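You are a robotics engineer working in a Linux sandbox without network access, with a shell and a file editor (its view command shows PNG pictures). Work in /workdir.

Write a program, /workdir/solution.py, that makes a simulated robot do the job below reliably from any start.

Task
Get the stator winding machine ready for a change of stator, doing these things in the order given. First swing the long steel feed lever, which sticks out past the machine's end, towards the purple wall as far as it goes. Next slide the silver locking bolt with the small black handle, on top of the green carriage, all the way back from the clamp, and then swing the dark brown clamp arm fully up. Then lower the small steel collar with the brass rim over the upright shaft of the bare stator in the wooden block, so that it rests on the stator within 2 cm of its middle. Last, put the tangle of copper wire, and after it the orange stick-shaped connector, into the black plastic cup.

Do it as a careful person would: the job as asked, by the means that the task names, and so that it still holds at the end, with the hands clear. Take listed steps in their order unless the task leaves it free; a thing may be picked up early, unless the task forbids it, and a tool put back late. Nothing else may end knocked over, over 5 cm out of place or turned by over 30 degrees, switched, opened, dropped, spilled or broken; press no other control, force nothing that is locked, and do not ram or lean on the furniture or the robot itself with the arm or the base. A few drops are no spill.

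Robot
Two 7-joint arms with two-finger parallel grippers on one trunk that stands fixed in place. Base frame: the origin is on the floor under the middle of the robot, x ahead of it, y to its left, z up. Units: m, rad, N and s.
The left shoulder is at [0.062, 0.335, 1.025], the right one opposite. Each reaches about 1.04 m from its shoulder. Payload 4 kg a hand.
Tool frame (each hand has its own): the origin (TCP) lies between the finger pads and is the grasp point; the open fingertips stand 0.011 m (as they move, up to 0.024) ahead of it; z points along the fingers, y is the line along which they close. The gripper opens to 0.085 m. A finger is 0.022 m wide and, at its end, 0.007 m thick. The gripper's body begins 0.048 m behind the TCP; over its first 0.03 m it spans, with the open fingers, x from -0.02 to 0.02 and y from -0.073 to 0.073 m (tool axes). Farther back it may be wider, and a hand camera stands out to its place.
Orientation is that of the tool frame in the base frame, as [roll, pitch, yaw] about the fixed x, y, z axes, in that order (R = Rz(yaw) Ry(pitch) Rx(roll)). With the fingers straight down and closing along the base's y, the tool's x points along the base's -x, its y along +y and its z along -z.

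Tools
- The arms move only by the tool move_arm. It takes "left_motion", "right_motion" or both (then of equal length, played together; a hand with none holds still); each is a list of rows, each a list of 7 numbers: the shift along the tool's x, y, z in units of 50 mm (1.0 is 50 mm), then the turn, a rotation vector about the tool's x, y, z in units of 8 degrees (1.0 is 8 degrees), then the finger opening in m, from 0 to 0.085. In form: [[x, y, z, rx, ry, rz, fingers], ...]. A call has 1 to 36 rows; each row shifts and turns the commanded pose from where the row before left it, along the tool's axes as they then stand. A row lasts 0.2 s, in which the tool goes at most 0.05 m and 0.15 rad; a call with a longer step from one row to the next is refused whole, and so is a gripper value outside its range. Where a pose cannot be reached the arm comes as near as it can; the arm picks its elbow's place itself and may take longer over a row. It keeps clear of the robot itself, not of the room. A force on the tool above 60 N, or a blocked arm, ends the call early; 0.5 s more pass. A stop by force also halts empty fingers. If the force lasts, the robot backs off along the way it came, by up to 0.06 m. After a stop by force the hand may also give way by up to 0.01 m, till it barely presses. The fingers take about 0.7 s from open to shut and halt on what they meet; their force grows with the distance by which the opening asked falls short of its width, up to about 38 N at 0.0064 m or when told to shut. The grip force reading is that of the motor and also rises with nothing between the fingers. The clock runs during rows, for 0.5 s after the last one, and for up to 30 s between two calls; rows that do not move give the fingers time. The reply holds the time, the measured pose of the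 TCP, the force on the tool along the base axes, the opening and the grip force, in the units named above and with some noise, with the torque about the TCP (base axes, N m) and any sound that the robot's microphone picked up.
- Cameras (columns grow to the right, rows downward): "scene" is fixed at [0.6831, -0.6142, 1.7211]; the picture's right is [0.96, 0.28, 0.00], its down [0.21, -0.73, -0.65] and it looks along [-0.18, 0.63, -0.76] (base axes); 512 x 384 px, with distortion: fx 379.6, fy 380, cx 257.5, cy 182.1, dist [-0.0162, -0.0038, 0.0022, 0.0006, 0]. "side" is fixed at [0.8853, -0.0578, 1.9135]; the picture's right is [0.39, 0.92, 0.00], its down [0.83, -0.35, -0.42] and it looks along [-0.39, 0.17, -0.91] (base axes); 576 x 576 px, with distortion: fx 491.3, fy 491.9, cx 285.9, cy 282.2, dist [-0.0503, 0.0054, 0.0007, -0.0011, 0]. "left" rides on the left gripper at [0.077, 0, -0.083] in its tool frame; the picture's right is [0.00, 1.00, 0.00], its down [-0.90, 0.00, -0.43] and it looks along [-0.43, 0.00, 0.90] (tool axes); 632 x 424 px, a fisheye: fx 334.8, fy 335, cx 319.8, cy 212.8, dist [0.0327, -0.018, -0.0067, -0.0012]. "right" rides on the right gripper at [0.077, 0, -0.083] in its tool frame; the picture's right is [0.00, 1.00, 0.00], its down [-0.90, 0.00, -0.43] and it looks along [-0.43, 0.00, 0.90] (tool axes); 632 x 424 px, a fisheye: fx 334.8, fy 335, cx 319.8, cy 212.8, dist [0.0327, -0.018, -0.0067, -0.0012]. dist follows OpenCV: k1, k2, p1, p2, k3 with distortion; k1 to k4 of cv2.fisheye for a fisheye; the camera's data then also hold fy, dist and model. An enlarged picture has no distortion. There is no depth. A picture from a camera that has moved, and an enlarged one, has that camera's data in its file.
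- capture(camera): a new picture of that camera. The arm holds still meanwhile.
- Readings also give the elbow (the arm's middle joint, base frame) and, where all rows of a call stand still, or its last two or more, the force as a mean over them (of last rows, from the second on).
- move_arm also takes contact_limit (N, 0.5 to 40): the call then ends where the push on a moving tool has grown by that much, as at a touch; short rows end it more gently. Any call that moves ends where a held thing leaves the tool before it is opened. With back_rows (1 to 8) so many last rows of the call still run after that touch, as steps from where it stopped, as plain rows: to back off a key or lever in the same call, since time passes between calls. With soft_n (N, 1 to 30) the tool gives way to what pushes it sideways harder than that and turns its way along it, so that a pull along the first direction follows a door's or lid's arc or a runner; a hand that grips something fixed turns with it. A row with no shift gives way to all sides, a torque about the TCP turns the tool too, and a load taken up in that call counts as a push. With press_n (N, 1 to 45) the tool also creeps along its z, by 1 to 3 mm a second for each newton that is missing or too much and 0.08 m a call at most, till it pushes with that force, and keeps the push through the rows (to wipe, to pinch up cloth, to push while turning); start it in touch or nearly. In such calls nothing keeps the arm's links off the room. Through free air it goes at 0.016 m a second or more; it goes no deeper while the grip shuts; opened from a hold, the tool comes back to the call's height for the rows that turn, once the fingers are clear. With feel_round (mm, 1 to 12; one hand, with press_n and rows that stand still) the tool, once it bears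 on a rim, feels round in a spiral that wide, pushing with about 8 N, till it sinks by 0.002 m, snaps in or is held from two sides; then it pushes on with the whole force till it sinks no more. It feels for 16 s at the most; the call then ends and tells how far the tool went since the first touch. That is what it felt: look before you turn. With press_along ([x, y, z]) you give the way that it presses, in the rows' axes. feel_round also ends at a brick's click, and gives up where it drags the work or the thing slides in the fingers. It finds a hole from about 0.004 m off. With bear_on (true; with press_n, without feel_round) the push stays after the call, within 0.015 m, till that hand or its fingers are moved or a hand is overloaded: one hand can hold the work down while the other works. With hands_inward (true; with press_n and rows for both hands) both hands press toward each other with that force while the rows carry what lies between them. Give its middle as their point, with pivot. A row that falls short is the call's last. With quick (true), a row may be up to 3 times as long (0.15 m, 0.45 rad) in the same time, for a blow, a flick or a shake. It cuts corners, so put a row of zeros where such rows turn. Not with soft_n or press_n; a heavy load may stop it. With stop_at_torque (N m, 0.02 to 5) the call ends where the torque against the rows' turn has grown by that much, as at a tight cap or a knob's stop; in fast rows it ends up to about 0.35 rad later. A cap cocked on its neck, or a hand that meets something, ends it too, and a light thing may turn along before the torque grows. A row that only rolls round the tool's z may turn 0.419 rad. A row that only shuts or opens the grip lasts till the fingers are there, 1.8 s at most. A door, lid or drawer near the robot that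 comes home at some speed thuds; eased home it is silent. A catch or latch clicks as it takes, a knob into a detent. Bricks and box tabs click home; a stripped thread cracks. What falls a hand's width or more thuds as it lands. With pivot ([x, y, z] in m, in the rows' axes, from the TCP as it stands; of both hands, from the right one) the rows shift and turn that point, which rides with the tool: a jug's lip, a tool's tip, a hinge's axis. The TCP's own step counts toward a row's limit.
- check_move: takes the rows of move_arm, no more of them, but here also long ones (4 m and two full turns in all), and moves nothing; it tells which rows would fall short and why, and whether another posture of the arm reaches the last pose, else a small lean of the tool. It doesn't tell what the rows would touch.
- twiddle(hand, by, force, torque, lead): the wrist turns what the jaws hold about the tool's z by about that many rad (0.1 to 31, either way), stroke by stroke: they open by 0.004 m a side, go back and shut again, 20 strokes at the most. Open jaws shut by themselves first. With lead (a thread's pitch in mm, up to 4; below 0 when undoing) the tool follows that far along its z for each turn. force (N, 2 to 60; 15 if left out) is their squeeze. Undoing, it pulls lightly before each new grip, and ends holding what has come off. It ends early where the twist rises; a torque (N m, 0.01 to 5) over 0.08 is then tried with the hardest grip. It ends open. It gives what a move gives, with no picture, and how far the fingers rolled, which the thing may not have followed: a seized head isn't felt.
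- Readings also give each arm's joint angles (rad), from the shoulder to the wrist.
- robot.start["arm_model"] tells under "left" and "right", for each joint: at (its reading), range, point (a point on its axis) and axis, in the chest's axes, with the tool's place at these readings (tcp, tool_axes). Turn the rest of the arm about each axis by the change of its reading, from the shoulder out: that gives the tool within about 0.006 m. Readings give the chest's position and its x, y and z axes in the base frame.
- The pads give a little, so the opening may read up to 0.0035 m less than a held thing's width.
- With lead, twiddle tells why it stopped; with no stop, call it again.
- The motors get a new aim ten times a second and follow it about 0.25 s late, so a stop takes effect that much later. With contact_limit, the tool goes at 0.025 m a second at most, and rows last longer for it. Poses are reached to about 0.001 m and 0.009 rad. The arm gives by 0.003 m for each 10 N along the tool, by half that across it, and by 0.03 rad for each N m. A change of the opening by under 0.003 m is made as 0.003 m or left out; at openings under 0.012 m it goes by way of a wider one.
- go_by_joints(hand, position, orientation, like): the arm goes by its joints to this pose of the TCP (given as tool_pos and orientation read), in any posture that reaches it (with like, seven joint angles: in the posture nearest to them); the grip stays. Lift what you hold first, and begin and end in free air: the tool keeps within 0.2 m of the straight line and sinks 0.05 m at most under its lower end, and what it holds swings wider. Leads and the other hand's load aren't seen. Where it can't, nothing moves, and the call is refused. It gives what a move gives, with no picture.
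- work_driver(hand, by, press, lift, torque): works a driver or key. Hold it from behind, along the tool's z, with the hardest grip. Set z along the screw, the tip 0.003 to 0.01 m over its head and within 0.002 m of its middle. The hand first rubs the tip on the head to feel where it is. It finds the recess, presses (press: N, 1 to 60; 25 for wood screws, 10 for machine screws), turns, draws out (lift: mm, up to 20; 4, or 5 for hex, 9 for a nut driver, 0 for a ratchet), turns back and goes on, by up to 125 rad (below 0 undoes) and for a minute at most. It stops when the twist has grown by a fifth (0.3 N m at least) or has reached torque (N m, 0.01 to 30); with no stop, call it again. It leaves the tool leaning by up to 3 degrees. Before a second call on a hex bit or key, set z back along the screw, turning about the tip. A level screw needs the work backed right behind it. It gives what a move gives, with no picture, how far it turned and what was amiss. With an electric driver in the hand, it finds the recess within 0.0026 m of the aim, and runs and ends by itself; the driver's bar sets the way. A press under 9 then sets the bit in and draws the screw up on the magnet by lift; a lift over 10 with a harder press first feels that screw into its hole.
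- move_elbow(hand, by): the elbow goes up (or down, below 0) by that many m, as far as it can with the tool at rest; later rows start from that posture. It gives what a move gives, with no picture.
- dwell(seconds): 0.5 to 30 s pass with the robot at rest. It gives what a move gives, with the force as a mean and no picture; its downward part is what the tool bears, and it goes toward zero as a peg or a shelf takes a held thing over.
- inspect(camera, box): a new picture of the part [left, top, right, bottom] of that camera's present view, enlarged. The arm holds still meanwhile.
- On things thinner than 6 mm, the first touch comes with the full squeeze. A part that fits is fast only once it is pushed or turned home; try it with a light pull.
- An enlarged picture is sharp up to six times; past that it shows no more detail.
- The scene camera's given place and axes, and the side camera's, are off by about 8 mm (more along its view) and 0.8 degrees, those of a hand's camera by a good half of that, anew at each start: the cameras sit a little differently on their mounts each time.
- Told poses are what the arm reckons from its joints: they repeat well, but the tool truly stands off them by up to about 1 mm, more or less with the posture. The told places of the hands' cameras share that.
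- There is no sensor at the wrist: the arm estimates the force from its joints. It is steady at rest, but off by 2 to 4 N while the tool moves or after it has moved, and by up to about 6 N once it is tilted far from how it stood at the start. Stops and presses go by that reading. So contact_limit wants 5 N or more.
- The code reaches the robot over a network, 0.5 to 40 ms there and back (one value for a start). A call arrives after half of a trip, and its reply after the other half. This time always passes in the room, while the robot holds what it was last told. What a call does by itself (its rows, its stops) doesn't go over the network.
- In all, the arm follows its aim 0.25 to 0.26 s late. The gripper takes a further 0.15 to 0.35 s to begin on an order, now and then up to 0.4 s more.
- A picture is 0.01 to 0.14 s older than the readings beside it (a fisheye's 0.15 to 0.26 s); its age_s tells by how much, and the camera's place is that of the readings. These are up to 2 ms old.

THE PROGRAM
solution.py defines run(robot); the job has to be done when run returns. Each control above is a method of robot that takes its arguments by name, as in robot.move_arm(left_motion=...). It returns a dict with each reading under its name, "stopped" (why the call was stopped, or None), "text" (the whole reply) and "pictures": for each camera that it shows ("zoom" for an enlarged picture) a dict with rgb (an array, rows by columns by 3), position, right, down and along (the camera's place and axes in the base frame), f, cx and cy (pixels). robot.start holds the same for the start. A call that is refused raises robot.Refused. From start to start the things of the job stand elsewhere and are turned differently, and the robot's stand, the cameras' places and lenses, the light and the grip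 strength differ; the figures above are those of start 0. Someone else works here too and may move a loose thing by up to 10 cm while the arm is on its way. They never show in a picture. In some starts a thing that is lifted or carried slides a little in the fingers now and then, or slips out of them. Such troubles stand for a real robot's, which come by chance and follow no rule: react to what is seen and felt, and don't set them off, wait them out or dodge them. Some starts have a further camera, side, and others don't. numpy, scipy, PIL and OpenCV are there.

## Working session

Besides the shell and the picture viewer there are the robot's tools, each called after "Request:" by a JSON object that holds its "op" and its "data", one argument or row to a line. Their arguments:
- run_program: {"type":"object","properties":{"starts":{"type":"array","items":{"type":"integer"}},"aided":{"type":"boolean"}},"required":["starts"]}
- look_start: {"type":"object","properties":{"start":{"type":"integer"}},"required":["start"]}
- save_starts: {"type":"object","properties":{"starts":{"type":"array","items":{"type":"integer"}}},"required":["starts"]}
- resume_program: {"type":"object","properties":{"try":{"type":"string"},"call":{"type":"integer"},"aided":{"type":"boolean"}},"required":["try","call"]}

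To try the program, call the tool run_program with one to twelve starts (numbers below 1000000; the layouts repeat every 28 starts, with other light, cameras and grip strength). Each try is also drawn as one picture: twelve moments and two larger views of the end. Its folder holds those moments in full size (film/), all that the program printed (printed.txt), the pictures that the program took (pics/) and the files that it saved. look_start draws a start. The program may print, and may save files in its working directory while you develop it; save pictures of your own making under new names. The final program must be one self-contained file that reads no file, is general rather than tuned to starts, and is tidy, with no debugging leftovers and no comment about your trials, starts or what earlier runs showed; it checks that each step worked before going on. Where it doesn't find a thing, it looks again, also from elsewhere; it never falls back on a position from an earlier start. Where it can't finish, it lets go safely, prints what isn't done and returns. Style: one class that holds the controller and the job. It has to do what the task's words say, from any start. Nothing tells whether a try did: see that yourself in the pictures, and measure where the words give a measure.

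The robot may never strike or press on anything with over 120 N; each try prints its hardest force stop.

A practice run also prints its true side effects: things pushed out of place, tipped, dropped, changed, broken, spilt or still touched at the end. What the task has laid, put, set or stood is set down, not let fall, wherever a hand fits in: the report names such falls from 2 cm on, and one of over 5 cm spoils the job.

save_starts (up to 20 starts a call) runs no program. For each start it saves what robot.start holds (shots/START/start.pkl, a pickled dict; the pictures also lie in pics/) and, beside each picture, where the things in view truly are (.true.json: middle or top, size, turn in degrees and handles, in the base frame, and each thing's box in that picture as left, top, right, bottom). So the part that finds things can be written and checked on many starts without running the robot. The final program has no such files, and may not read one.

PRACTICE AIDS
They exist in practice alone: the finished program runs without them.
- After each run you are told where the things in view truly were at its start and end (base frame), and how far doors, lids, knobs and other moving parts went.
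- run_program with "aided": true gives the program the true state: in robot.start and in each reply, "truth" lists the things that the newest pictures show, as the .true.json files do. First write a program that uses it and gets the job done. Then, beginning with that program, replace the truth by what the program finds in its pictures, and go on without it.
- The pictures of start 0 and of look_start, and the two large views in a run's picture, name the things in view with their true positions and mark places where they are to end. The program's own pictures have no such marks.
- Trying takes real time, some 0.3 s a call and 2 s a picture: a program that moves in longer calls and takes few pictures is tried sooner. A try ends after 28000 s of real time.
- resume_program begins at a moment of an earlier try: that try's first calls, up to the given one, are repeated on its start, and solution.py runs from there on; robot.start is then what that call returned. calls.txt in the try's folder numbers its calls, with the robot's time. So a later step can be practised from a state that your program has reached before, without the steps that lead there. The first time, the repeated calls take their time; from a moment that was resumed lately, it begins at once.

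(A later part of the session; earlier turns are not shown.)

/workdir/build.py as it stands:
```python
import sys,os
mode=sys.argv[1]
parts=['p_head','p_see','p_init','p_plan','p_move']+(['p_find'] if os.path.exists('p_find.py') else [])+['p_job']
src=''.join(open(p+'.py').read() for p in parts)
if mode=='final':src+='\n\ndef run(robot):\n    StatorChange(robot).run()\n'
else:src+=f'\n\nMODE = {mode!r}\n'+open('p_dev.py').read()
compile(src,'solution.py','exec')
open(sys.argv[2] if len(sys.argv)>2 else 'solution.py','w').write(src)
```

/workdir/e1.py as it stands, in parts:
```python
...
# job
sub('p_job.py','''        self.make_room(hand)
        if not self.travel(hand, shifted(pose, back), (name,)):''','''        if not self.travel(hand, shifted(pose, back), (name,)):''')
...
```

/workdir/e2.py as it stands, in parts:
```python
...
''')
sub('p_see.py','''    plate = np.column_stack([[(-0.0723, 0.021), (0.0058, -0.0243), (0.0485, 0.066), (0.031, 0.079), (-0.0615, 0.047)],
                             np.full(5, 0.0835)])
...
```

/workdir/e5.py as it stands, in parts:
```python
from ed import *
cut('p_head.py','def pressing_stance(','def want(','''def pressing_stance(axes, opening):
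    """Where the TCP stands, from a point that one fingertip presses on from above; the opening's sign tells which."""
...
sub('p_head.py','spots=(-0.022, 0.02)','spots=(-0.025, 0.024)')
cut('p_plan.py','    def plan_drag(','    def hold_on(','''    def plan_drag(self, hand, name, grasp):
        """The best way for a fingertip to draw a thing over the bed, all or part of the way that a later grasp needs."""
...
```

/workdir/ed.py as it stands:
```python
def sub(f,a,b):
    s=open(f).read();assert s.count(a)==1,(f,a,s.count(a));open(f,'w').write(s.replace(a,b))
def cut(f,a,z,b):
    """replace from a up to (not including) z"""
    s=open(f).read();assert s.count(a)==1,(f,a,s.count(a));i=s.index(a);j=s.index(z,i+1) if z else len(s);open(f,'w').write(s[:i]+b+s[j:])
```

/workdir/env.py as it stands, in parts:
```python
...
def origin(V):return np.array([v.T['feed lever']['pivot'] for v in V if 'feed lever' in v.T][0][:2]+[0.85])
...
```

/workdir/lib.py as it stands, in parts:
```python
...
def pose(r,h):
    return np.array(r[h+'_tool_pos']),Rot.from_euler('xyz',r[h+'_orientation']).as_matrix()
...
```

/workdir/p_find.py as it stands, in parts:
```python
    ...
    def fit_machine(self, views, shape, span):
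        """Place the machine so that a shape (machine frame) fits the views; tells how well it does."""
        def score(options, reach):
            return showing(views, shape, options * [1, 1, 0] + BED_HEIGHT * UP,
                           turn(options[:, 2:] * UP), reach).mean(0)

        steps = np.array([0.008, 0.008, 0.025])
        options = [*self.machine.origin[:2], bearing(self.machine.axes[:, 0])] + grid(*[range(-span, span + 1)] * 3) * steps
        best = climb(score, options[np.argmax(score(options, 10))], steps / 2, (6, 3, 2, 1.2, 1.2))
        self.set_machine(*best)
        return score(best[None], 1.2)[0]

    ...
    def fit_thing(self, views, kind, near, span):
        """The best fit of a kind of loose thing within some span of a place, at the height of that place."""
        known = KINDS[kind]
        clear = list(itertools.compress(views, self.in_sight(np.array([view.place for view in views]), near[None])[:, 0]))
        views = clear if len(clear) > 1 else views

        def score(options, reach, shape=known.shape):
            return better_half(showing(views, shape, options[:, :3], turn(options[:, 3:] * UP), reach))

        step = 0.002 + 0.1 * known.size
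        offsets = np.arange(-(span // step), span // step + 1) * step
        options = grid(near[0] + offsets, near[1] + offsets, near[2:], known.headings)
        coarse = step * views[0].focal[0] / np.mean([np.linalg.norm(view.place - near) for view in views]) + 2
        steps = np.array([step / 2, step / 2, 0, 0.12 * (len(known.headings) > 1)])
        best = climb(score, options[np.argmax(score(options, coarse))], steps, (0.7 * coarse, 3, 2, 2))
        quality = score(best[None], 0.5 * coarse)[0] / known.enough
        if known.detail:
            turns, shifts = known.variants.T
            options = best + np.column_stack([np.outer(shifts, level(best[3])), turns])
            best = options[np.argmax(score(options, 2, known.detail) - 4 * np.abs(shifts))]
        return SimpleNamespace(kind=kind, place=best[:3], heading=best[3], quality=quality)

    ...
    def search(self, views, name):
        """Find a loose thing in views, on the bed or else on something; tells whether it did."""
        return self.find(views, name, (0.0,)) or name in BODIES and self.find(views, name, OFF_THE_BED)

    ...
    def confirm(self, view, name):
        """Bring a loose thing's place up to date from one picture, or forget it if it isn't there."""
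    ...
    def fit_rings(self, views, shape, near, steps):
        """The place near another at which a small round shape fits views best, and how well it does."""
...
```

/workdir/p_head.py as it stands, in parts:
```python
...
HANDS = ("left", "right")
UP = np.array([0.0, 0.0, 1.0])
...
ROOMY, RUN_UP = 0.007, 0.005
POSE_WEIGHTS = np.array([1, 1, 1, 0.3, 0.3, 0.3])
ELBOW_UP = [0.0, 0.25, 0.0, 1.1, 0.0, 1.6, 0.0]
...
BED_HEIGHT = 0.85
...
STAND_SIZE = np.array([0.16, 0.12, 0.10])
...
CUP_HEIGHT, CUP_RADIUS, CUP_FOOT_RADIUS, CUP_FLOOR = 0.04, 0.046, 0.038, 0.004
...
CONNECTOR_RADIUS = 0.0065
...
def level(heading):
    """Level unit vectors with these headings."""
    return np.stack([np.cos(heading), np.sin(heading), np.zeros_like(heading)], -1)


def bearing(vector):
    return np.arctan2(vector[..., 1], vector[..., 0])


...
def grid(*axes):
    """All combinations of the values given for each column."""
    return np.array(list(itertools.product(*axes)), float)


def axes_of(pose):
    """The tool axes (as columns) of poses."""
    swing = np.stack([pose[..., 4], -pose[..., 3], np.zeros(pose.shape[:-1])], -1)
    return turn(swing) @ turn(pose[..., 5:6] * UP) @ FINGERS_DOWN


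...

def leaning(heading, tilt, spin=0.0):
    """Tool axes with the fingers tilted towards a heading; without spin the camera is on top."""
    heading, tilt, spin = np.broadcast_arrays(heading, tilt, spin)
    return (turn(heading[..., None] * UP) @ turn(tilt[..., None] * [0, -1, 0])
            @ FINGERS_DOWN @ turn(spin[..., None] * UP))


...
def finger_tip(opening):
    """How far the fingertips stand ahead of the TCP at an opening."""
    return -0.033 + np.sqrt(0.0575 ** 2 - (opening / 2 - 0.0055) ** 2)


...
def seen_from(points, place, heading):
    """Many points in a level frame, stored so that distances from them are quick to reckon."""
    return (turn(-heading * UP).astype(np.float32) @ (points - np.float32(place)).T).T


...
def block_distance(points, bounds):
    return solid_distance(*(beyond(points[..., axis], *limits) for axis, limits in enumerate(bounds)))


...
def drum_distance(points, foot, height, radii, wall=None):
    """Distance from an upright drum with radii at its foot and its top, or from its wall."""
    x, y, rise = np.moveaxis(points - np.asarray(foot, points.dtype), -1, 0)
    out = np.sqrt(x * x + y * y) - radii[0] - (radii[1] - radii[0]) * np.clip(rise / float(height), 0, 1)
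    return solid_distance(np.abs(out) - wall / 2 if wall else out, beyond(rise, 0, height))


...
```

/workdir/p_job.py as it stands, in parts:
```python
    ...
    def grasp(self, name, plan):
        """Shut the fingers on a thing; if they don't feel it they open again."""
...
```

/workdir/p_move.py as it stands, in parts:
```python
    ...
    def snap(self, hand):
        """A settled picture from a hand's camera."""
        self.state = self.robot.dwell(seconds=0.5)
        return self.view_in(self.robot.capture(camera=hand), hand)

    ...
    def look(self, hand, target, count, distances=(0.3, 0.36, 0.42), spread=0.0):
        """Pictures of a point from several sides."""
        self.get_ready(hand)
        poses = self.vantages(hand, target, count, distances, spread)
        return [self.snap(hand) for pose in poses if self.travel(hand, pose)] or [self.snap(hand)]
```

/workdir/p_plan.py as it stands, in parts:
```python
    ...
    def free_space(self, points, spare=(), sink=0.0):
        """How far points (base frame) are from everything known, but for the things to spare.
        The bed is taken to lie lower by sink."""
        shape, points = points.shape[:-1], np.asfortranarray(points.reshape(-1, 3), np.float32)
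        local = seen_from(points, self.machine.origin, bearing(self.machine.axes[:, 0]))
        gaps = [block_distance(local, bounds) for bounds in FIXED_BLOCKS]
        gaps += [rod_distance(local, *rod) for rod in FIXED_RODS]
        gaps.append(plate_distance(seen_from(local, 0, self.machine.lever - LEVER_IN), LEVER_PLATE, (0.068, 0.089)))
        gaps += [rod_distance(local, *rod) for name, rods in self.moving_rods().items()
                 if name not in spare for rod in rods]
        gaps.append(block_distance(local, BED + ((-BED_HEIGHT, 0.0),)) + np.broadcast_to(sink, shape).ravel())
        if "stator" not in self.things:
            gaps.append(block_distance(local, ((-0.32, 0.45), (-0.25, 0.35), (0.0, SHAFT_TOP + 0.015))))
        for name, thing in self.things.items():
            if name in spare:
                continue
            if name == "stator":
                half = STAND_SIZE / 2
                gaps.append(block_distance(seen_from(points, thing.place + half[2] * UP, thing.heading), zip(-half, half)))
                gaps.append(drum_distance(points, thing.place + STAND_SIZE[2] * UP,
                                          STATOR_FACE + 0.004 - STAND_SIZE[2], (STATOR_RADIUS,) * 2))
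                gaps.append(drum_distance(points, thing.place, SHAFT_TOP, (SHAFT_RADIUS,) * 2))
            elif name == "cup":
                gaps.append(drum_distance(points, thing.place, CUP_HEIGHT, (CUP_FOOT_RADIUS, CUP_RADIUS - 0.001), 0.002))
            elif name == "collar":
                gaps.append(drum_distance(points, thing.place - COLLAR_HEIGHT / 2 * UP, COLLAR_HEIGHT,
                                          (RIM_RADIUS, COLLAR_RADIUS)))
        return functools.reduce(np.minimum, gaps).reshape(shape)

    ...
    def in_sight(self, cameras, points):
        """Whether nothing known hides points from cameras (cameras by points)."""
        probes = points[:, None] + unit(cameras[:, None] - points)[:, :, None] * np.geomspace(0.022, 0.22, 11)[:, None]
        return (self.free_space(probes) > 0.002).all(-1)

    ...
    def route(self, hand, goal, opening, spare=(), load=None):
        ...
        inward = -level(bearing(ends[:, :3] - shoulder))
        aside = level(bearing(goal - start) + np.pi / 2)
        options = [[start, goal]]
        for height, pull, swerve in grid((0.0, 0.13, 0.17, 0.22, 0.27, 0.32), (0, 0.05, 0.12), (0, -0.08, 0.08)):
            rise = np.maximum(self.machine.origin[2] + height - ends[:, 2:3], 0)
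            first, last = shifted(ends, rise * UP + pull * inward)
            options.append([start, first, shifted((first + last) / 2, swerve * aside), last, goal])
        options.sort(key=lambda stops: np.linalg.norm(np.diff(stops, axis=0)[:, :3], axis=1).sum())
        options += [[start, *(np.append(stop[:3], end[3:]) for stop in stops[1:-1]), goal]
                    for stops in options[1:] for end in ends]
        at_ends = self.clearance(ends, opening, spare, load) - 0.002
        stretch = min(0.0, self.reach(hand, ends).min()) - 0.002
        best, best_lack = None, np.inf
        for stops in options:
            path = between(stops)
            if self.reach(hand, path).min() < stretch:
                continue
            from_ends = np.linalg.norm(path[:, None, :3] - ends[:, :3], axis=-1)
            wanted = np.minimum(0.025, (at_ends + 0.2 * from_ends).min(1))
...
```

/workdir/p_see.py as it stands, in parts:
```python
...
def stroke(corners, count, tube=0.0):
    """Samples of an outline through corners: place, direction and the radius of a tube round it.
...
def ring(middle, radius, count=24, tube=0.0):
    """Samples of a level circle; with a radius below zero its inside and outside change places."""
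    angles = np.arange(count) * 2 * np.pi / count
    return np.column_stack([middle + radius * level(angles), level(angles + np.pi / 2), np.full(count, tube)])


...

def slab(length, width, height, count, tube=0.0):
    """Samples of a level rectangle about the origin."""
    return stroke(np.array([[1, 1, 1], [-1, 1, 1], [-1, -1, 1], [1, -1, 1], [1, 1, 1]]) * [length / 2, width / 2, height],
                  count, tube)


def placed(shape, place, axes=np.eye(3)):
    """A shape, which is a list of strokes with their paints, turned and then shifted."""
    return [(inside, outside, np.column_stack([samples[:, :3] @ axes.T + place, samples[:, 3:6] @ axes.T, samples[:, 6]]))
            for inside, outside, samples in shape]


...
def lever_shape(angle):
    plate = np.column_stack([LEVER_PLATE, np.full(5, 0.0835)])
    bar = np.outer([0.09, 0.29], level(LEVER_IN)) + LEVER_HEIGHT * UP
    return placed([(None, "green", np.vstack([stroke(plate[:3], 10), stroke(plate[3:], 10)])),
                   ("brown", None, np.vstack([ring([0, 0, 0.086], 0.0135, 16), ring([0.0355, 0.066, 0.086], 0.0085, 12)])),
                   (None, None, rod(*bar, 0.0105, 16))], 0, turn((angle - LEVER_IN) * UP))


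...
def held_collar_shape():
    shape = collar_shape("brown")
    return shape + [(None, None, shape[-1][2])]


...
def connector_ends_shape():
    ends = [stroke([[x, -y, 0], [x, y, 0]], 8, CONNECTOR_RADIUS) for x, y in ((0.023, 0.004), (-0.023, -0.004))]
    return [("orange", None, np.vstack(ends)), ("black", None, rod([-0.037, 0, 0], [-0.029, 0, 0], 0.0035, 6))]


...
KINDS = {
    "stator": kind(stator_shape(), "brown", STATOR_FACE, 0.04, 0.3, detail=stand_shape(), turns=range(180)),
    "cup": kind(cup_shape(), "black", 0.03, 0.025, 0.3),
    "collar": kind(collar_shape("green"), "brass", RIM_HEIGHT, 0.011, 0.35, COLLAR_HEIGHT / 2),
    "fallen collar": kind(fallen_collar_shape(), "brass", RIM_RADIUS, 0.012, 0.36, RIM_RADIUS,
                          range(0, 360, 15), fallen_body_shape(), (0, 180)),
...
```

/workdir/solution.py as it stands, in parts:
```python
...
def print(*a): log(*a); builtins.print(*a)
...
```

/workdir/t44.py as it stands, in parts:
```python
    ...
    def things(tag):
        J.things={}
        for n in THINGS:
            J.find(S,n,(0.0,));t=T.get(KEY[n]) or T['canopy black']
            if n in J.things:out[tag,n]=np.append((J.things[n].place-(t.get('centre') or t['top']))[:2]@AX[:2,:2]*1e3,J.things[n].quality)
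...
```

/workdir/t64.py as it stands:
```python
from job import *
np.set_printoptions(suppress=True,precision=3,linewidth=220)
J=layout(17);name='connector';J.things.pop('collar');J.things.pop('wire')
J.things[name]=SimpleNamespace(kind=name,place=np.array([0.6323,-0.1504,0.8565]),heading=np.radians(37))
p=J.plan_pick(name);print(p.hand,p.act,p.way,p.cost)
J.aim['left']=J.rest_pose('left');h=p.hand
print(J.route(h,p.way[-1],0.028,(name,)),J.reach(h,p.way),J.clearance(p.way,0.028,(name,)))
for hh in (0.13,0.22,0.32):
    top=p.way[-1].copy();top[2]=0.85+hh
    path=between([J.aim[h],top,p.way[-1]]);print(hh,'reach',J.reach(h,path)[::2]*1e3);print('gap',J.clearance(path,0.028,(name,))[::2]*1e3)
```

```bash
cd /workdir; cat > /tmp/e.py <<'E'
from ed import *
sub('p_see.py',"8, CONNECTOR_RADIUS) for x, y in ((0.023, 0.004), (-0.023, -0.004))]","8, 0.0055) for x, y in ((0.0225, 0.004), (-0.0225, -0.004))]")
sub('p_plan.py','''        options += [[start, *(np.append(stop[:3], end[3:]) for stop in stops[1:-1]), goal]
                    for stops in options[1:] for end in ends]
''','''        options += [np.hstack([np.array(stops)[:, :3], start[3:] + np.outer(turned, (goal - start)[3:])])
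                    for stops in options[1:] for turned in TURNING_PACES]
''')
sub('p_head.py','''POSE_WEIGHTS =''','''TURNING_PACES = ((0, 0, 0, 0, 1), (0, 1, 1, 1, 1), (0, 0, 0, 0.7, 1), (0, 0.3, 1, 1, 1))
POSE_WEIGHTS =''')
E
PYTHONPATH=. python3 /tmp/e.py; sed -i '/^for hh/,$d' t64.py; echo "import time;t=time.time();r=J.route(h,p.way[-1],0.028,(name,));print(time.time()-t)
J.aim[h]=p.way[-1];t=time.time();print(J.route(h,J.rest_pose(h),0.028,(name,)),time.time()-t)" >> t64.py
export OMP_NUM_THREADS=1; (python3 t62.py find > /tmp/a.txt &) ; python3 t64.py;python3 t62.py watch > /tmp/b.txt; sleep 30; cat /tmp/a.txt /tmp/b.txt
```

```text
left slide [[ 0.598 -0.175  0.872  1.032  0.626  0.545]
 [ 0.585 -0.182  0.873  1.032  0.626  0.545]
 [ 0.573 -0.19   0.874  1.032  0.626  0.545]
 [ 0.573 -0.19   0.899  1.032  0.626  0.545]
 [ 0.573 -0.19   0.929  1.032  0.626  0.545]] 0.03463487091464902
[[ 0.438  0.472  1.205  0.141  0.051  0.349]
 [ 0.488  0.159  1.162  0.141  0.051  0.349]
 [ 0.538 -0.154  1.12   0.765  0.454  0.486]
 [ 0.573 -0.19   0.929  1.032  0.626  0.545]] [0.006 0.004 0.002 0.003 0.003] [0.    0.007 0.012 0.002 0.006]
0.11356377601623535
[[ 0.538 -0.154  1.12   0.765  0.454  0.486]
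 [ 0.488  0.159  1.162  0.141  0.051  0.349]
 [ 0.438  0.472  1.205  0.141  0.051  0.349]
 [ 0.485  0.489  1.205  0.141  0.051  0.349]] 0.11338520050048828
136
031_start48 [7, 8, 9, 10] [51.5 37.7] [-5.4  0.  -5.4  0. ]
031_start48 [7, 8, 9, 10, 11, 12, 13] [51.5 37.7] [-5.4  0.  -5.4  0. ]
031_start48 [14, 15, 16, 17] [51.5 37.7] [-4.3  0.  -4.3  0. ]
031_start48 [14, 15, 16, 17, 18, 19, 20] [51.5 37.7] [-4.5  0.  -4.5  0. ]
037_start70 [31, 32, 33, 34] [-90.2  53.3] [-9.2  1.  -9.2  1. ]
037_start70 [31, 32, 33, 34, 35, 36, 37] [-90.2  53.3] [-10.3   1.  -10.3   1. ]
047_start48 [7, 8, 9, 10] [ 1.2 91.6] [-4.3  0.  -1.3  0. ]
047_start48 [8, 9, 10, 11] [ 1.2 91.6] [-4.3  0.  -2.8  1. ]
047_start48 [9, 10, 11, 14, 15, 16, 17] [-18.6  95.5] [16.1  0.  19.1  0. ]
047_start48 [57, 58, 59, 60] [-18.6  95.5] [-4.   0.  -2.5  0. ]
047_start48 [58, 59, 60, 61] [-18.6  95.5] [-6.3  1.  -0.3  1. ]
052_start93 [0, 1, 2, 3] [-20.2  41.7] [-17.7   0.    3.2   0. ]
052_start93 [0, 1, 2, 3, 4, 5, 6] [-20.2  41.7] [-14.2   1.    3.8   0. ]
052_start93 [29, 30, 31, 32] [-21.7  43.6] [8.1 0.  3.6 0. ]
052_start93 [35, 36, 37, 38] [-20.3  46.7] [-8.7  0.   1.8  0. ]
052_start93 [38, 39, 40, 41] [-20.3  46.7] [-10.6   0.    5.9   0. ]
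052_start93 [44, 45, 46, 47] [-20.3  48.2] [-18.2   1.    2.8   0. ]
052_start93 [47, 48, 49, 50] [-20.3  48.2] [-4.8  1.   2.7  0. ]
058_start17 [18, 19, 20, 21] [-16.9  58.1] [4.8 0.  4.8 0. ]
058_start17 [45, 46, 47, 48] [-14.8  59.9] [4.6 0.  0.1 0. ]
058_start17 [48, 49, 50, 51] [-14.8  59.9] [5.1 0.  3.6 0. ]
136 [22.1  1.7 16.5  1.9] [21  0  9  0]
110
031_start48 [22] [51.5 37.7] [3.8 0.  3.8 0. ]
033_start48 [19] [ 0.5 90.5] [-6.  0. -9.  0.]
037_start70 [38] [-90.2  53.3] [-10.1   1.  -10.1   1. ]
037_start70 [39] [-90.2  53.3] [-8.1  1.  -9.6  1. ]
052_start93 [51] [-20.3  48.2] [7.1 0.  4.1 0. ]
110 [12.8  0.3 13.3  0.3] [4 0 4 0]
```

```bash
cd /workdir; python3 build.py final; wc -l solution.py; cat > lint.py <<'E'
import ast,re,collections
src=open('solution.py').read();T=ast.parse(src)
uses=collections.Counter()
for n in ast.walk(T):
    if isinstance(n,ast.Name) and isinstance(n.ctx,ast.Load):uses[n.id]+=1
    if isinstance(n,ast.Attribute) and isinstance(n.ctx,ast.Load):uses[n.attr]+=1
for n in ast.walk(T):
    if isinstance(n,(ast.FunctionDef,ast.ClassDef)) and not uses[n.name]:print('unused def',n.name)
    if isinstance(n,ast.keyword) and n.arg and not uses[n.arg]:print('kw unused as attr',n.arg,n.value.lineno)
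for n in T.body:
    if isinstance(n,ast.Assign):
        for t in ast.walk(n.targets[0]):
            if isinstance(t,ast.Name) and not uses[t.id]:print('unused const',t.id)
    if isinstance(n,(ast.Import,ast.ImportFrom)):
        for a in n.names:
            if not uses[a.asname or a.name]:print('unused import',a.name)
for f in ast.walk(T):
    if isinstance(f,ast.FunctionDef):
        L={n.id for n in ast.walk(f) if isinstance(n,ast.Name) and isinstance(n.ctx,ast.Load)}
        S={n.id for n in ast.walk(f) if isinstance(n,ast.Name) and isinstance(n.ctx,ast.Store)}|{a.arg for a in f.args.args}
        for x in S-L-{'_','self'}:print('unused local',f.name,x)
for p in 'PAINTS',:
    for k in re.findall(r'^    "(\w+)": \(\(',src,re.M):
        if src.count(f'"{k}"')<2:print('paint',k)
for i,l in enumerate(src.split('\n'),1):
    if len(l)>120:print(i,len(l),l.strip()[:150])
E
python3 lint.py
```

```text
1688 solution.py
unused def __init__
kw unused as attr default 284
kw unused as attr keepdims 362
kw unused as attr borderValue 437
kw unused as attr keepdims 239
kw unused as attr seconds 1128
kw unused as attr seconds 1519
kw unused as attr contact_limit 1540
kw unused as attr keepdims 124
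kw unused as attr constant_values 740
kw unused as attr position 1065
kw unused as attr like 1065
kw unused as attr orientation 1066
kw unused as attr camera 1129
kw unused as attr contact_limit 1386
kw unused as attr contact_limit 1398
kw unused as attr contact_limit 1478
kw unused as attr contact_limit 1482
kw unused as attr contact_limit 1503
kw unused as attr contact_limit 1504
kw unused as attr contact_limit 1569
kw unused as attr contrastThreshold 371
kw unused as attr quick 1436
kw unused as attr contact_limit 1589
kw unused as attr contact_limit 1642
kw unused as attr keepdims 376
220 125 pad = grid(np.linspace(-0.011, 0.011, 12), (0,), finger_tip(width) - np.linspace(0, 0.037, 19)) @ np.swapaxes(axes, 1, 2)
471 122 return stroke(np.array([[1, 1, 1], [-1, 1, 1], [-1, -1, 1], [1, -1, 1], [1, 1, 1]]) * [length / 2, width / 2, height],
477 122 return [(inside, outside, np.column_stack([samples[:, :3] @ axes.T + place, samples[:, 3:6] @ axes.T, samples[:, 6]]))
537 123 ("brown", None, np.vstack([ring([0, 0, 0.086], 0.0135, 16), ring([0.0355, 0.066, 0.086], 0.0085, 12)])),
719 123 gaps.append(block_distance(seen_from(points, thing.place + half[2] * UP, thing.heading), zip(-half, half)))
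724 121 gaps.append(drum_distance(points, thing.place, CUP_HEIGHT, (CUP_FOOT_RADIUS, CUP_RADIUS - 0.001), 0.002))
929 121 """The best way to push a thing by a shift, or by part of it: poses from the end of the push back to free air."""
971 123 slides = [plan(hand, name, grasp.pull) for plan in (self.plan_pinch, self.plan_drag) for hand in HANDS]
988 123 self.things[name] = SimpleNamespace(kind=thing.kind, place=thing.place + nudge.pull, heading=thing.heading)
1004 124 ways[:, 4:, :3] += np.array([[-back, 0.028], [-back, -0.028]]) @ np.stack([level(seats[:, 5]), axes[..., 1]], 1)
1199 124 options = [*self.machine.origin[:2], bearing(self.machine.axes[:, 0])] + grid(*[range(-span, span + 1)] * 3) * steps
1264 122 clear = list(itertools.compress(views, self.in_sight(np.array([view.place for view in views]), near[None])[:, 0]))
1290 121 blobs = ndimage.gaussian_filter(paint, known.size / step) - ndimage.gaussian_filter(paint, 2 * known.size / step)
1332 123 rounds[:0] = [(self.lost_at[name] * [1, 1, 0] + (BED_HEIGHT + 0.012) * UP, spread) for spread in (0.09, 0.015)]
1338 121 self.search(self.look(hand, self.things.pop(name).place, 3, (0.2, 0.25), spread=0.015) + views, name)
1418 123 """Swing the clamp up by its peg. Its catch can be too stiff for the stretched arm: then a short flick frees it."""
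1531 127 self.things[held.name] = SimpleNamespace(kind=held.kind, place=pose[:3] + axes_of(pose) @ held.centre, heading=pose[5])
1556 122 offsets = [self.fit_rings([view], held_collar_shape(), view.tool[:3] + axes_of(view.tool) @ held.centre + seeming,
1640 123 if arrived and self.confirm(self.snap(hand), "cup") and np.linalg.norm(self.things["cup"].place - cup) < 0.003:
```

```bash
cd /workdir; cat > /tmp/e.py <<'E'
from ed import *
sub('p_head.py','''    pad = grid(np.linspace(-0.011, 0.011, 12), (0,), finger_tip(width) - np.linspace(0, 0.037, 19)) @ np.swapaxes(axes, 1, 2)
''','''    pad = grid(np.linspace(-0.011, 0.011, 12), (0,), finger_tip(width) - np.linspace(0, 0.037, 19))
    pad = pad @ np.swapaxes(axes, 1, 2)
''')
sub('p_see.py','''    return stroke(np.array([[1, 1, 1], [-1, 1, 1], [-1, -1, 1], [1, -1, 1], [1, 1, 1]]) * [length / 2, width / 2, height],
                  count, tube)
''','''    corners = np.array([[1, 1, 1], [-1, 1, 1], [-1, -1, 1], [1, -1, 1], [1, 1, 1]])
    return stroke(corners * [length / 2, width / 2, height], count)
''')
sub('p_see.py','def slab(length, width, height, count, tube=0.0):','def slab(length, width, height, count):')
sub('p_see.py','''    return [(inside, outside, np.column_stack([samples[:, :3] @ axes.T + place, samples[:, 3:6] @ axes.T, samples[:, 6]]))
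''','''    return [(inside, outside, np.hstack([samples[:, :3] @ axes.T + place, samples[:, 3:6] @ axes.T, samples[:, 6:]]))
''')
sub('p_see.py','''    return placed([(None, "green", np.vstack([stroke(plate[:3], 10), stroke(plate[3:], 10)])),
                   ("brown", None, np.vstack([ring([0, 0, 0.086], 0.0135, 16), ring([0.0355, 0.066, 0.086], 0.0085, 12)])),
''','''    nuts = np.vstack([ring([0, 0, 0.086], 0.0135, 16), ring([0.0355, 0.066, 0.086], 0.0085, 12)])
    return placed([(None, "green", np.vstack([stroke(plate[:3], 10), stroke(plate[3:], 10)])), ("brown", None, nuts),
''')
sub('p_plan.py','''                half = STAND_SIZE / 2
                gaps.append(block_distance(seen_from(points, thing.place + half[2] * UP, thing.heading), zip(-half, half)))
''','''                around = seen_from(points, thing.place + STAND_SIZE[2] / 2 * UP, thing.heading)
                gaps.append(block_distance(around, zip(-STAND_SIZE / 2, STAND_SIZE / 2)))
''')
sub('p_plan.py','''                gaps.append(drum_distance(points, thing.place, CUP_HEIGHT, (CUP_FOOT_RADIUS, CUP_RADIUS - 0.001), 0.002))
''','''                gaps.append(drum_distance(points, thing.place, CUP_HEIGHT, (CUP_FOOT_RADIUS, CUP_RADIUS - 0.001),
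                                          wall=0.002))
''')
sub('p_plan.py','''"""The best way to push a thing by a shift, or by part of it: poses from the end of the push back to free air."""''',
 '''"""The best way to push a thing by a shift, or by part of it: poses from the push's end back to free air."""''')
sub('p_plan.py','''                    slides = [plan(hand, name, grasp.pull) for plan in (self.plan_pinch, self.plan_drag) for hand in HANDS]
''','''                    slides = [planner(hand, name, grasp.pull)
                              for planner in (self.plan_pinch, self.plan_drag) for hand in HANDS]
''')
sub('p_plan.py','''                self.things[name] = SimpleNamespace(kind=thing.kind, place=thing.place + nudge.pull, heading=thing.heading)
''','''                self.things[name] = SimpleNamespace(kind=thing.kind, place=thing.place + nudge.pull,
                                                    heading=thing.heading)
''')
sub('p_plan.py','''            ways[:, 4:, :3] += np.array([[-back, 0.028], [-back, -0.028]]) @ np.stack([level(seats[:, 5]), axes[..., 1]], 1)
''','''            ahead_and_aside = np.stack([level(seats[:, 5]), axes[..., 1]], 1)
            ways[:, 4:, :3] += np.array([[-back, 0.028], [-back, -0.028]]) @ ahead_and_aside
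''')
sub('p_find.py','''        steps = np.array([0.008, 0.008, 0.025])
        options = [*self.machine.origin[:2], bearing(self.machine.axes[:, 0])] + grid(*[range(-span, span + 1)] * 3) * steps
''','''        steps, now = np.array([0.008, 0.008, 0.025]), [*self.machine.origin[:2], bearing(self.machine.axes[:, 0])]
        options = now + grid(*[range(-span, span + 1)] * 3) * steps
''')
sub('p_find.py','''        known = KINDS[kind]
        clear = list(itertools.compress(views, self.in_sight(np.array([view.place for view in views]), near[None])[:, 0]))
''','''        known, cameras = KINDS[kind], np.array([view.place for view in views])
        clear = list(itertools.compress(views, self.in_sight(cameras, near[None])[:, 0]))
''')
sub('p_find.py','''        blobs = ndimage.gaussian_filter(paint, known.size / step) - ndimage.gaussian_filter(paint, 2 * known.size / step)
''','''        blur = known.size / step
        blobs = ndimage.gaussian_filter(paint, blur) - ndimage.gaussian_filter(paint, 2 * blur)
''')
sub('p_find.py','''            rounds[:0] = [(self.lost_at[name] * [1, 1, 0] + (BED_HEIGHT + 0.012) * UP, spread) for spread in (0.09, 0.015)]
''','''            last_place = self.lost_at[name] * [1, 1, 0] + (BED_HEIGHT + 0.012) * UP
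            rounds[:0] = [(last_place, 0.09), (last_place, 0.015)]
''')
sub('p_find.py','''                    self.search(self.look(hand, self.things.pop(name).place, 3, (0.2, 0.25), spread=0.015) + views, name)
''','''                    close_views = self.look(hand, self.things.pop(name).place, 3, (0.2, 0.25), 0.015)
                    self.search(close_views + views, name)
''')
sub('p_job.py','''"""Swing the clamp up by its peg. Its catch can be too stiff for the stretched arm: then a short flick frees it."""''',
 '''"""Swing the clamp up by its peg. If its catch is too stiff for the stretched arm, a short flick frees it."""''')
sub('p_job.py','''        self.things[held.name] = SimpleNamespace(kind=held.kind, place=pose[:3] + axes_of(pose) @ held.centre, heading=pose[5])
''','''        self.things[held.name] = SimpleNamespace(kind=held.kind, place=carried(pose, held.centre), heading=pose[5])
''')
sub('p_job.py','''        offsets = [self.fit_rings([view], held_collar_shape(), view.tool[:3] + axes_of(view.tool) @ held.centre + seeming,
''','''        offsets = [self.fit_rings([view], held_collar_shape(), carried(view.tool, held.centre) + seeming,
''')
sub('p_head.py','''def leaning(heading''','''def carried(pose, point):
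    """Where a point of the tool frame is at a pose."""
    return pose[:3] + axes_of(pose) @ point


def leaning(heading''')
sub('p_job.py','''            if arrived and self.confirm(self.snap(hand), "cup") and np.linalg.norm(self.things["cup"].place - cup) < 0.003:
''','''            seen = arrived and self.confirm(self.snap(hand), "cup")
            if seen and np.linalg.norm(self.things["cup"].place - cup) < 0.003:
''')
E
PYTHONPATH=. python3 /tmp/e.py; grep -n "slab(" p_*.py | grep -v old; python3 build.py final; python3 lint.py | grep -v "^kw"
```

```text
p_see.py:136:def slab(length, width, height, count):
p_see.py:267:    edges = np.vstack([slab(*STAND_SIZE, 10), slab(*STAND_SIZE[:2], 0, 6)])
unused def __init__
```

Request:
{"op": "run_program", "data": {
  "starts": [114,115,116,117,118,119,120,121,122,123,124,125]
}}

```text
start 114: the program crashed; ended at 31 s after 11 calls; force stops 0; side effects: none; picture: runs/059_start114/film.png
truly, at the start (base frame, m): feed lever middle [0.6, -0.178, 0.932], turned to 56.0 degrees (shut 0.0, open 56.0); clamp locking bolt middle [0.876, 0.159, 1.04], slid to 0.055 (shut 0.0, open 0.055); shaft clamp middle [0.914, 0.208, 1.025], turned to -0.0 degrees (shut 0.0, open 115.0); shaft spacer collar middle [0.733, 0.096, 0.865], turned -45.0 degrees; bare stator middle [0.581, 0.001, 0.981], turned -45.0 degrees; copper wire wad middle [0.722, 0.213, 0.855], turned -45.0 degrees; canopy black top [0.669, 0.124, 0.854], turned -45.0 degrees; orange lead connector middle [0.609, -0.167, 0.856], turned -45.0 degrees; wooden stator stand middle [0.581, 0.001, 0.9], turned 45.0 degrees
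truly, at the end (base frame, m): feed lever middle [0.6, -0.178, 0.932], turned to 56.0 degrees (shut 0.0, open 56.0); clamp locking bolt middle [0.876, 0.159, 1.04], slid to 0.055 (shut 0.0, open 0.055); shaft clamp middle [0.914, 0.208, 1.025], turned to -0.0 degrees (shut 0.0, open 115.0); shaft spacer collar middle [0.733, 0.096, 0.865], turned -45.0 degrees; bare stator middle [0.581, 0.001, 0.981], turned -45.0 degrees; copper wire wad middle [0.722, 0.213, 0.855], turned -45.0 degrees; canopy black top [0.669, 0.124, 0.854], turned -45.0 degrees; orange lead connector middle [0.609, -0.167, 0.856], turned -45.0 degrees; fan canopy middle [0.669, 0.124, 0.87], turned -45.0 degrees; wooden stator stand middle [0.581, 0.001, 0.9], turned 45.0 degrees; spanner middle [0.803, 0.188, 0.854], turned 45.0 degrees; stator slide middle [0.902, 0.141, 0.912], slid to 0.07 (shut 0.0, open 0.07)
truly, parts that move: feed lever turns from 0 (shut) to 56 (open) degrees: 56 at the start, 56 to 56 on the way, 56 at the end; clamp locking bolt slides from 0 (shut) to 55 (open) mm: 55 at the start, 55 to 55 on the way, 55 at the end; shaft clamp turns from 0 (shut) to 115 (open) degrees: -0 at the start, -0 to -0 on the way, -0 at the end; stator slide slides from 0 (shut) to 70 (open) mm: 70 at the start, 70 to 70 on the way, 70 at the end
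Traceback (most recent call last):
  File "solution.py", line 1702, in run
    StatorChange(robot).run()
    ~~~~~~~~~~~~~~~~~~~~~~~^^
  File "solution.py", line 1691, in run
    steps[0][1]()
    ~~~~~~~~~~~^^
  File "solution.py", line 1236, in survey
    self.survey_views += self.calibrate(hand, self.look(hand, self.to_base(spot), 5))
                                              ~~~~~~~~~^^^^^^^^^^^^^^^^^^^^^^^^^^^^^
  File "solution.py", line 1174, in look
    return [self.snap(hand) for pose in poses if self.travel(hand, pose)] or [self.snap(hand)]
                                                 ~~~~~~~~~~~^^^^^^^^^^^^
  File "solution.py", line 1095, in travel
    stops = self.route(hand, goal, opening, spare, load)
  File "solution.py", line 784, in route
    options += [np.hstack([np.array(stops)[:, :3], start[3:] + np.outer(turned, (goal - start)[3:])])
                ~~~~~~~~~^^^^^^^^^^^^^^^^^^^^^^^^^^^^^^^^^^^^^^^^^^^^^^^^^^^^^^^^^^^^^^^^^^^^^^^^^^^^
ValueError: all the input array dimensions except for the concatenation axis must match exactly, but along dimension 0, the array at index 0 has size 2 and the array at index 1 has size 5

start 115: the program crashed; ended at 23 s after 5 calls; force stops 0; side effects: none; picture: runs/059_start115/film.png
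truly, at the start (base frame, m): feed lever middle [0.529, -0.178, 0.932], turned to 56.0 degrees (shut 0.0, open 56.0); clamp locking bolt middle [0.806, 0.159, 1.04], slid to 0.055 (shut 0.0, open 0.055); shaft clamp middle [0.843, 0.208, 1.025], turned to -0.0 degrees (shut 0.0, open 115.0); shaft spacer collar middle [0.641, 0.04, 0.865], turned -61.0 degrees; bare stator middle [0.497, -0.012, 0.981], turned -45.0 degrees; copper wire wad middle [0.639, 0.2, 0.855], turned -45.0 degrees; canopy black top [0.585, 0.112, 0.854], turned -45.0 degrees; orange lead connector middle [0.538, -0.167, 0.856], turned -45.0 degrees; wooden stator stand middle [0.497, -0.012, 0.9], turned 45.0 degrees; fan canopy middle [0.585, 0.112, 0.87], turned -45.0 degrees
truly, at the end (base frame, m): feed lever middle [0.529, -0.178, 0.932], turned to 56.0 degrees (shut 0.0, open 56.0); clamp locking bolt middle [0.806, 0.159, 1.04], slid to 0.055 (shut 0.0, open 0.055); shaft clamp middle [0.843, 0.208, 1.025], turned to -0.0 degrees (shut 0.0, open 115.0); shaft spacer collar middle [0.641, 0.04, 0.865], turned -61.0 degrees; bare stator middle [0.497, -0.012, 0.981], turned -45.0 degrees; copper wire wad middle [0.639, 0.2, 0.855], turned -45.0 degrees; canopy black top [0.585, 0.112, 0.854], turned -45.0 degrees; orange lead connector middle [0.538, -0.167, 0.856], turned -45.0 degrees; wooden stator stand middle [0.497, -0.012, 0.9], turned 45.0 degrees; fan canopy middle [0.585, 0.112, 0.87], turned -45.0 degrees; open ball bearing middle [0.764, -0.116, 0.948], turned -25.0 degrees; open ball bearing middle [0.764, -0.116, 0.928], turned -45.0 degrees; spanner middle [0.72, 0.175, 0.854], turned 45.0 degrees; stator slide middle [0.831, 0.141, 0.912], slid to 0.07 (shut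 0.0, open 0.07); sealed varnish bottle middle [0.818, -0.21, 0.985], turned -117.0 degrees; sealed varnish bottle middle [0.889, -0.139, 0.985], turned -126.0 degrees
truly, parts that move: feed lever turns from 0 (shut) to 56 (open) degrees: 56 at the start, 56 to 56 on the way, 56 at the end; clamp locking bolt slides from 0 (shut) to 55 (open) mm: 55 at the start, 55 to 55 on the way, 55 at the end; shaft clamp turns from 0 (shut) to 115 (open) degrees: -0 at the start, -0 to -0 on the way, -0 at the end; stator slide slides from 0 (shut) to 70 (open) mm: 70 at the start, 70 to 70 on the way, 70 at the end
Traceback (most recent call last):
  File "solution.py", line 1702, in run
    StatorChange(robot).run()
    ~~~~~~~~~~~~~~~~~~~~~~~^^
  File "solution.py", line 1691, in run
    steps[0][1]()
    ~~~~~~~~~~~^^
  File "solution.py", line 1236, in survey
    self.survey_views += self.calibrate(hand, self.look(hand, self.to_base(spot), 5))
                                              ~~~~~~~~~^^^^^^^^^^^^^^^^^^^^^^^^^^^^^
  File "solution.py", line 1174, in look
    return [self.snap(hand) for pose in poses if self.travel(hand, pose)] or [self.snap(hand)]
                                                 ~~~~~~~~~~~^^^^^^^^^^^^
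  File "solution.py", line 1095, in travel
    stops = self.route(hand, goal, opening, spare, load)
  File "solution.py", line 784, in route
    options += [np.hstack([np.array(stops)[:, :3], start[3:] + np.outer(turned, (goal - start)[3:])])
                ~~~~~~~~~^^^^^^^^^^^^^^^^^^^^^^^^^^^^^^^^^^^^^^^^^^^^^^^^^^^^^^^^^^^^^^^^^^^^^^^^^^^^
ValueError: all the input array dimensions except for the concatenation axis must match exactly, but along dimension 0, the array at index 0 has size 2 and the array at index 1 has size 5

start 116: the program crashed; ended at 47 s after 18 calls; force stops 0; side effects: none; picture: runs/059_start116/film.png
truly, at the start (base frame, m): feed lever middle [0.6, -0.178, 0.932], turned to 56.0 degrees (shut 0.0, open 56.0); clamp locking bolt middle [0.876, 0.159, 1.04], slid to 0.055 (shut 0.0, open 0.055); shaft clamp middle [0.914, 0.208, 1.025], turned to -0.0 degrees (shut 0.0, open 115.0); shaft spacer collar middle [0.716, 0.08, 0.865], turned -45.0 degrees; bare stator middle [0.564, -0.016, 0.981], turned -45.0 degrees; copper wire wad middle [0.694, 0.175, 0.855], turned -17.0 degrees; canopy black top [0.653, 0.108, 0.854], turned -45.0 degrees; orange lead connector middle [0.609, -0.167, 0.856], turned -45.0 degrees; wooden stator stand middle [0.564, -0.016, 0.9], turned 45.0 degrees; fan canopy middle [0.653, 0.108, 0.87], turned -45.0 degrees
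truly, at the end (base frame, m): feed lever middle [0.6, -0.178, 0.932], turned to 56.0 degrees (shut 0.0, open 56.0); clamp locking bolt middle [0.876, 0.159, 1.04], slid to 0.055 (shut 0.0, open 0.055); shaft clamp middle [0.914, 0.208, 1.025], turned to -0.0 degrees (shut 0.0, open 115.0); shaft spacer collar middle [0.716, 0.08, 0.865], turned -45.0 degrees; bare stator middle [0.564, -0.016, 0.981], turned -45.0 degrees; copper wire wad middle [0.694, 0.175, 0.855], turned -17.0 degrees; canopy black top [0.653, 0.108, 0.854], turned -45.0 degrees; orange lead connector middle [0.609, -0.167, 0.856], turned -45.0 degrees
truly, parts that move: feed lever turns from 0 (shut) to 56 (open) degrees: 56 at the start, 56 to 56 on the way, 56 at the end; clamp locking bolt slides from 0 (shut) to 55 (open) mm: 55 at the start, 55 to 55 on the way, 55 at the end; shaft clamp turns from 0 (shut) to 115 (open) degrees: -0 at the start, -0 to -0 on the way, -0 at the end; stator slide slides from 0 (shut) to 70 (open) mm: 70 at the start, 70 to 70 on the way, 70 at the end
Traceback (most recent call last):
  File "solution.py", line 1702, in run
    StatorChange(robot).run()
    ~~~~~~~~~~~~~~~~~~~~~~~^^
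  File "solution.py", line 1691, in run
    steps[0][1]()
    ~~~~~~~~~~~^^
  File "solution.py", line 1236, in survey
    self.survey_views += self.calibrate(hand, self.look(hand, self.to_base(spot), 5))
                                              ~~~~~~~~~^^^^^^^^^^^^^^^^^^^^^^^^^^^^^
  File "solution.py", line 1174, in look
    return [self.snap(hand) for pose in poses if self.travel(hand, pose)] or [self.snap(hand)]
                                                 ~~~~~~~~~~~^^^^^^^^^^^^
  File "solution.py", line 1095, in travel
    stops = self.route(hand, goal, opening, spare, load)
  File "solution.py", line 784, in route
    options += [np.hstack([np.array(stops)[:, :3], start[3:] + np.outer(turned, (goal - start)[3:])])
                ~~~~~~~~~^^^^^^^^^^^^^^^^^^^^^^^^^^^^^^^^^^^^^^^^^^^^^^^^^^^^^^^^^^^^^^^^^^^^^^^^^^^^
ValueError: all the input array dimensions except for the concatenation axis must match exactly, but along dimension 0, the array at index 0 has size 2 and the array at index 1 has size 5

start 117: the program crashed; ended at 46 s after 18 calls; force stops 0; side effects: none; picture: runs/059_start117/film.png
truly, at the start (base frame, m): feed lever middle [0.635, -0.142, 0.932], turned to 56.0 degrees (shut 0.0, open 56.0); clamp locking bolt middle [0.912, 0.195, 1.04], slid to 0.055 (shut 0.0, open 0.055); shaft clamp middle [0.949, 0.243, 1.025], turned to -0.0 degrees (shut 0.0, open 115.0); shaft spacer collar middle [0.763, 0.127, 0.865], turned -45.0 degrees; bare stator middle [0.611, 0.031, 0.981], turned -45.0 degrees; copper wire wad middle [0.752, 0.243, 0.855], turned -45.0 degrees; canopy black top [0.699, 0.155, 0.854], turned -45.0 degrees; orange lead connector middle [0.644, -0.132, 0.856], turned -45.0 degrees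; wooden stator stand middle [0.611, 0.031, 0.9], turned 45.0 degrees
truly, at the end (base frame, m): feed lever middle [0.635, -0.142, 0.932], turned to 56.0 degrees (shut 0.0, open 56.0); clamp locking bolt middle [0.912, 0.195, 1.04], slid to 0.055 (shut 0.0, open 0.055); shaft clamp middle [0.949, 0.243, 1.025], turned to -0.0 degrees (shut 0.0, open 115.0); shaft spacer collar middle [0.763, 0.127, 0.865], turned -45.0 degrees; bare stator middle [0.611, 0.031, 0.981], turned -45.0 degrees; copper wire wad middle [0.752, 0.243, 0.855], turned -45.0 degrees; canopy black top [0.699, 0.155, 0.854], turned -45.0 degrees; orange lead connector middle [0.644, -0.132, 0.856], turned -45.0 degrees
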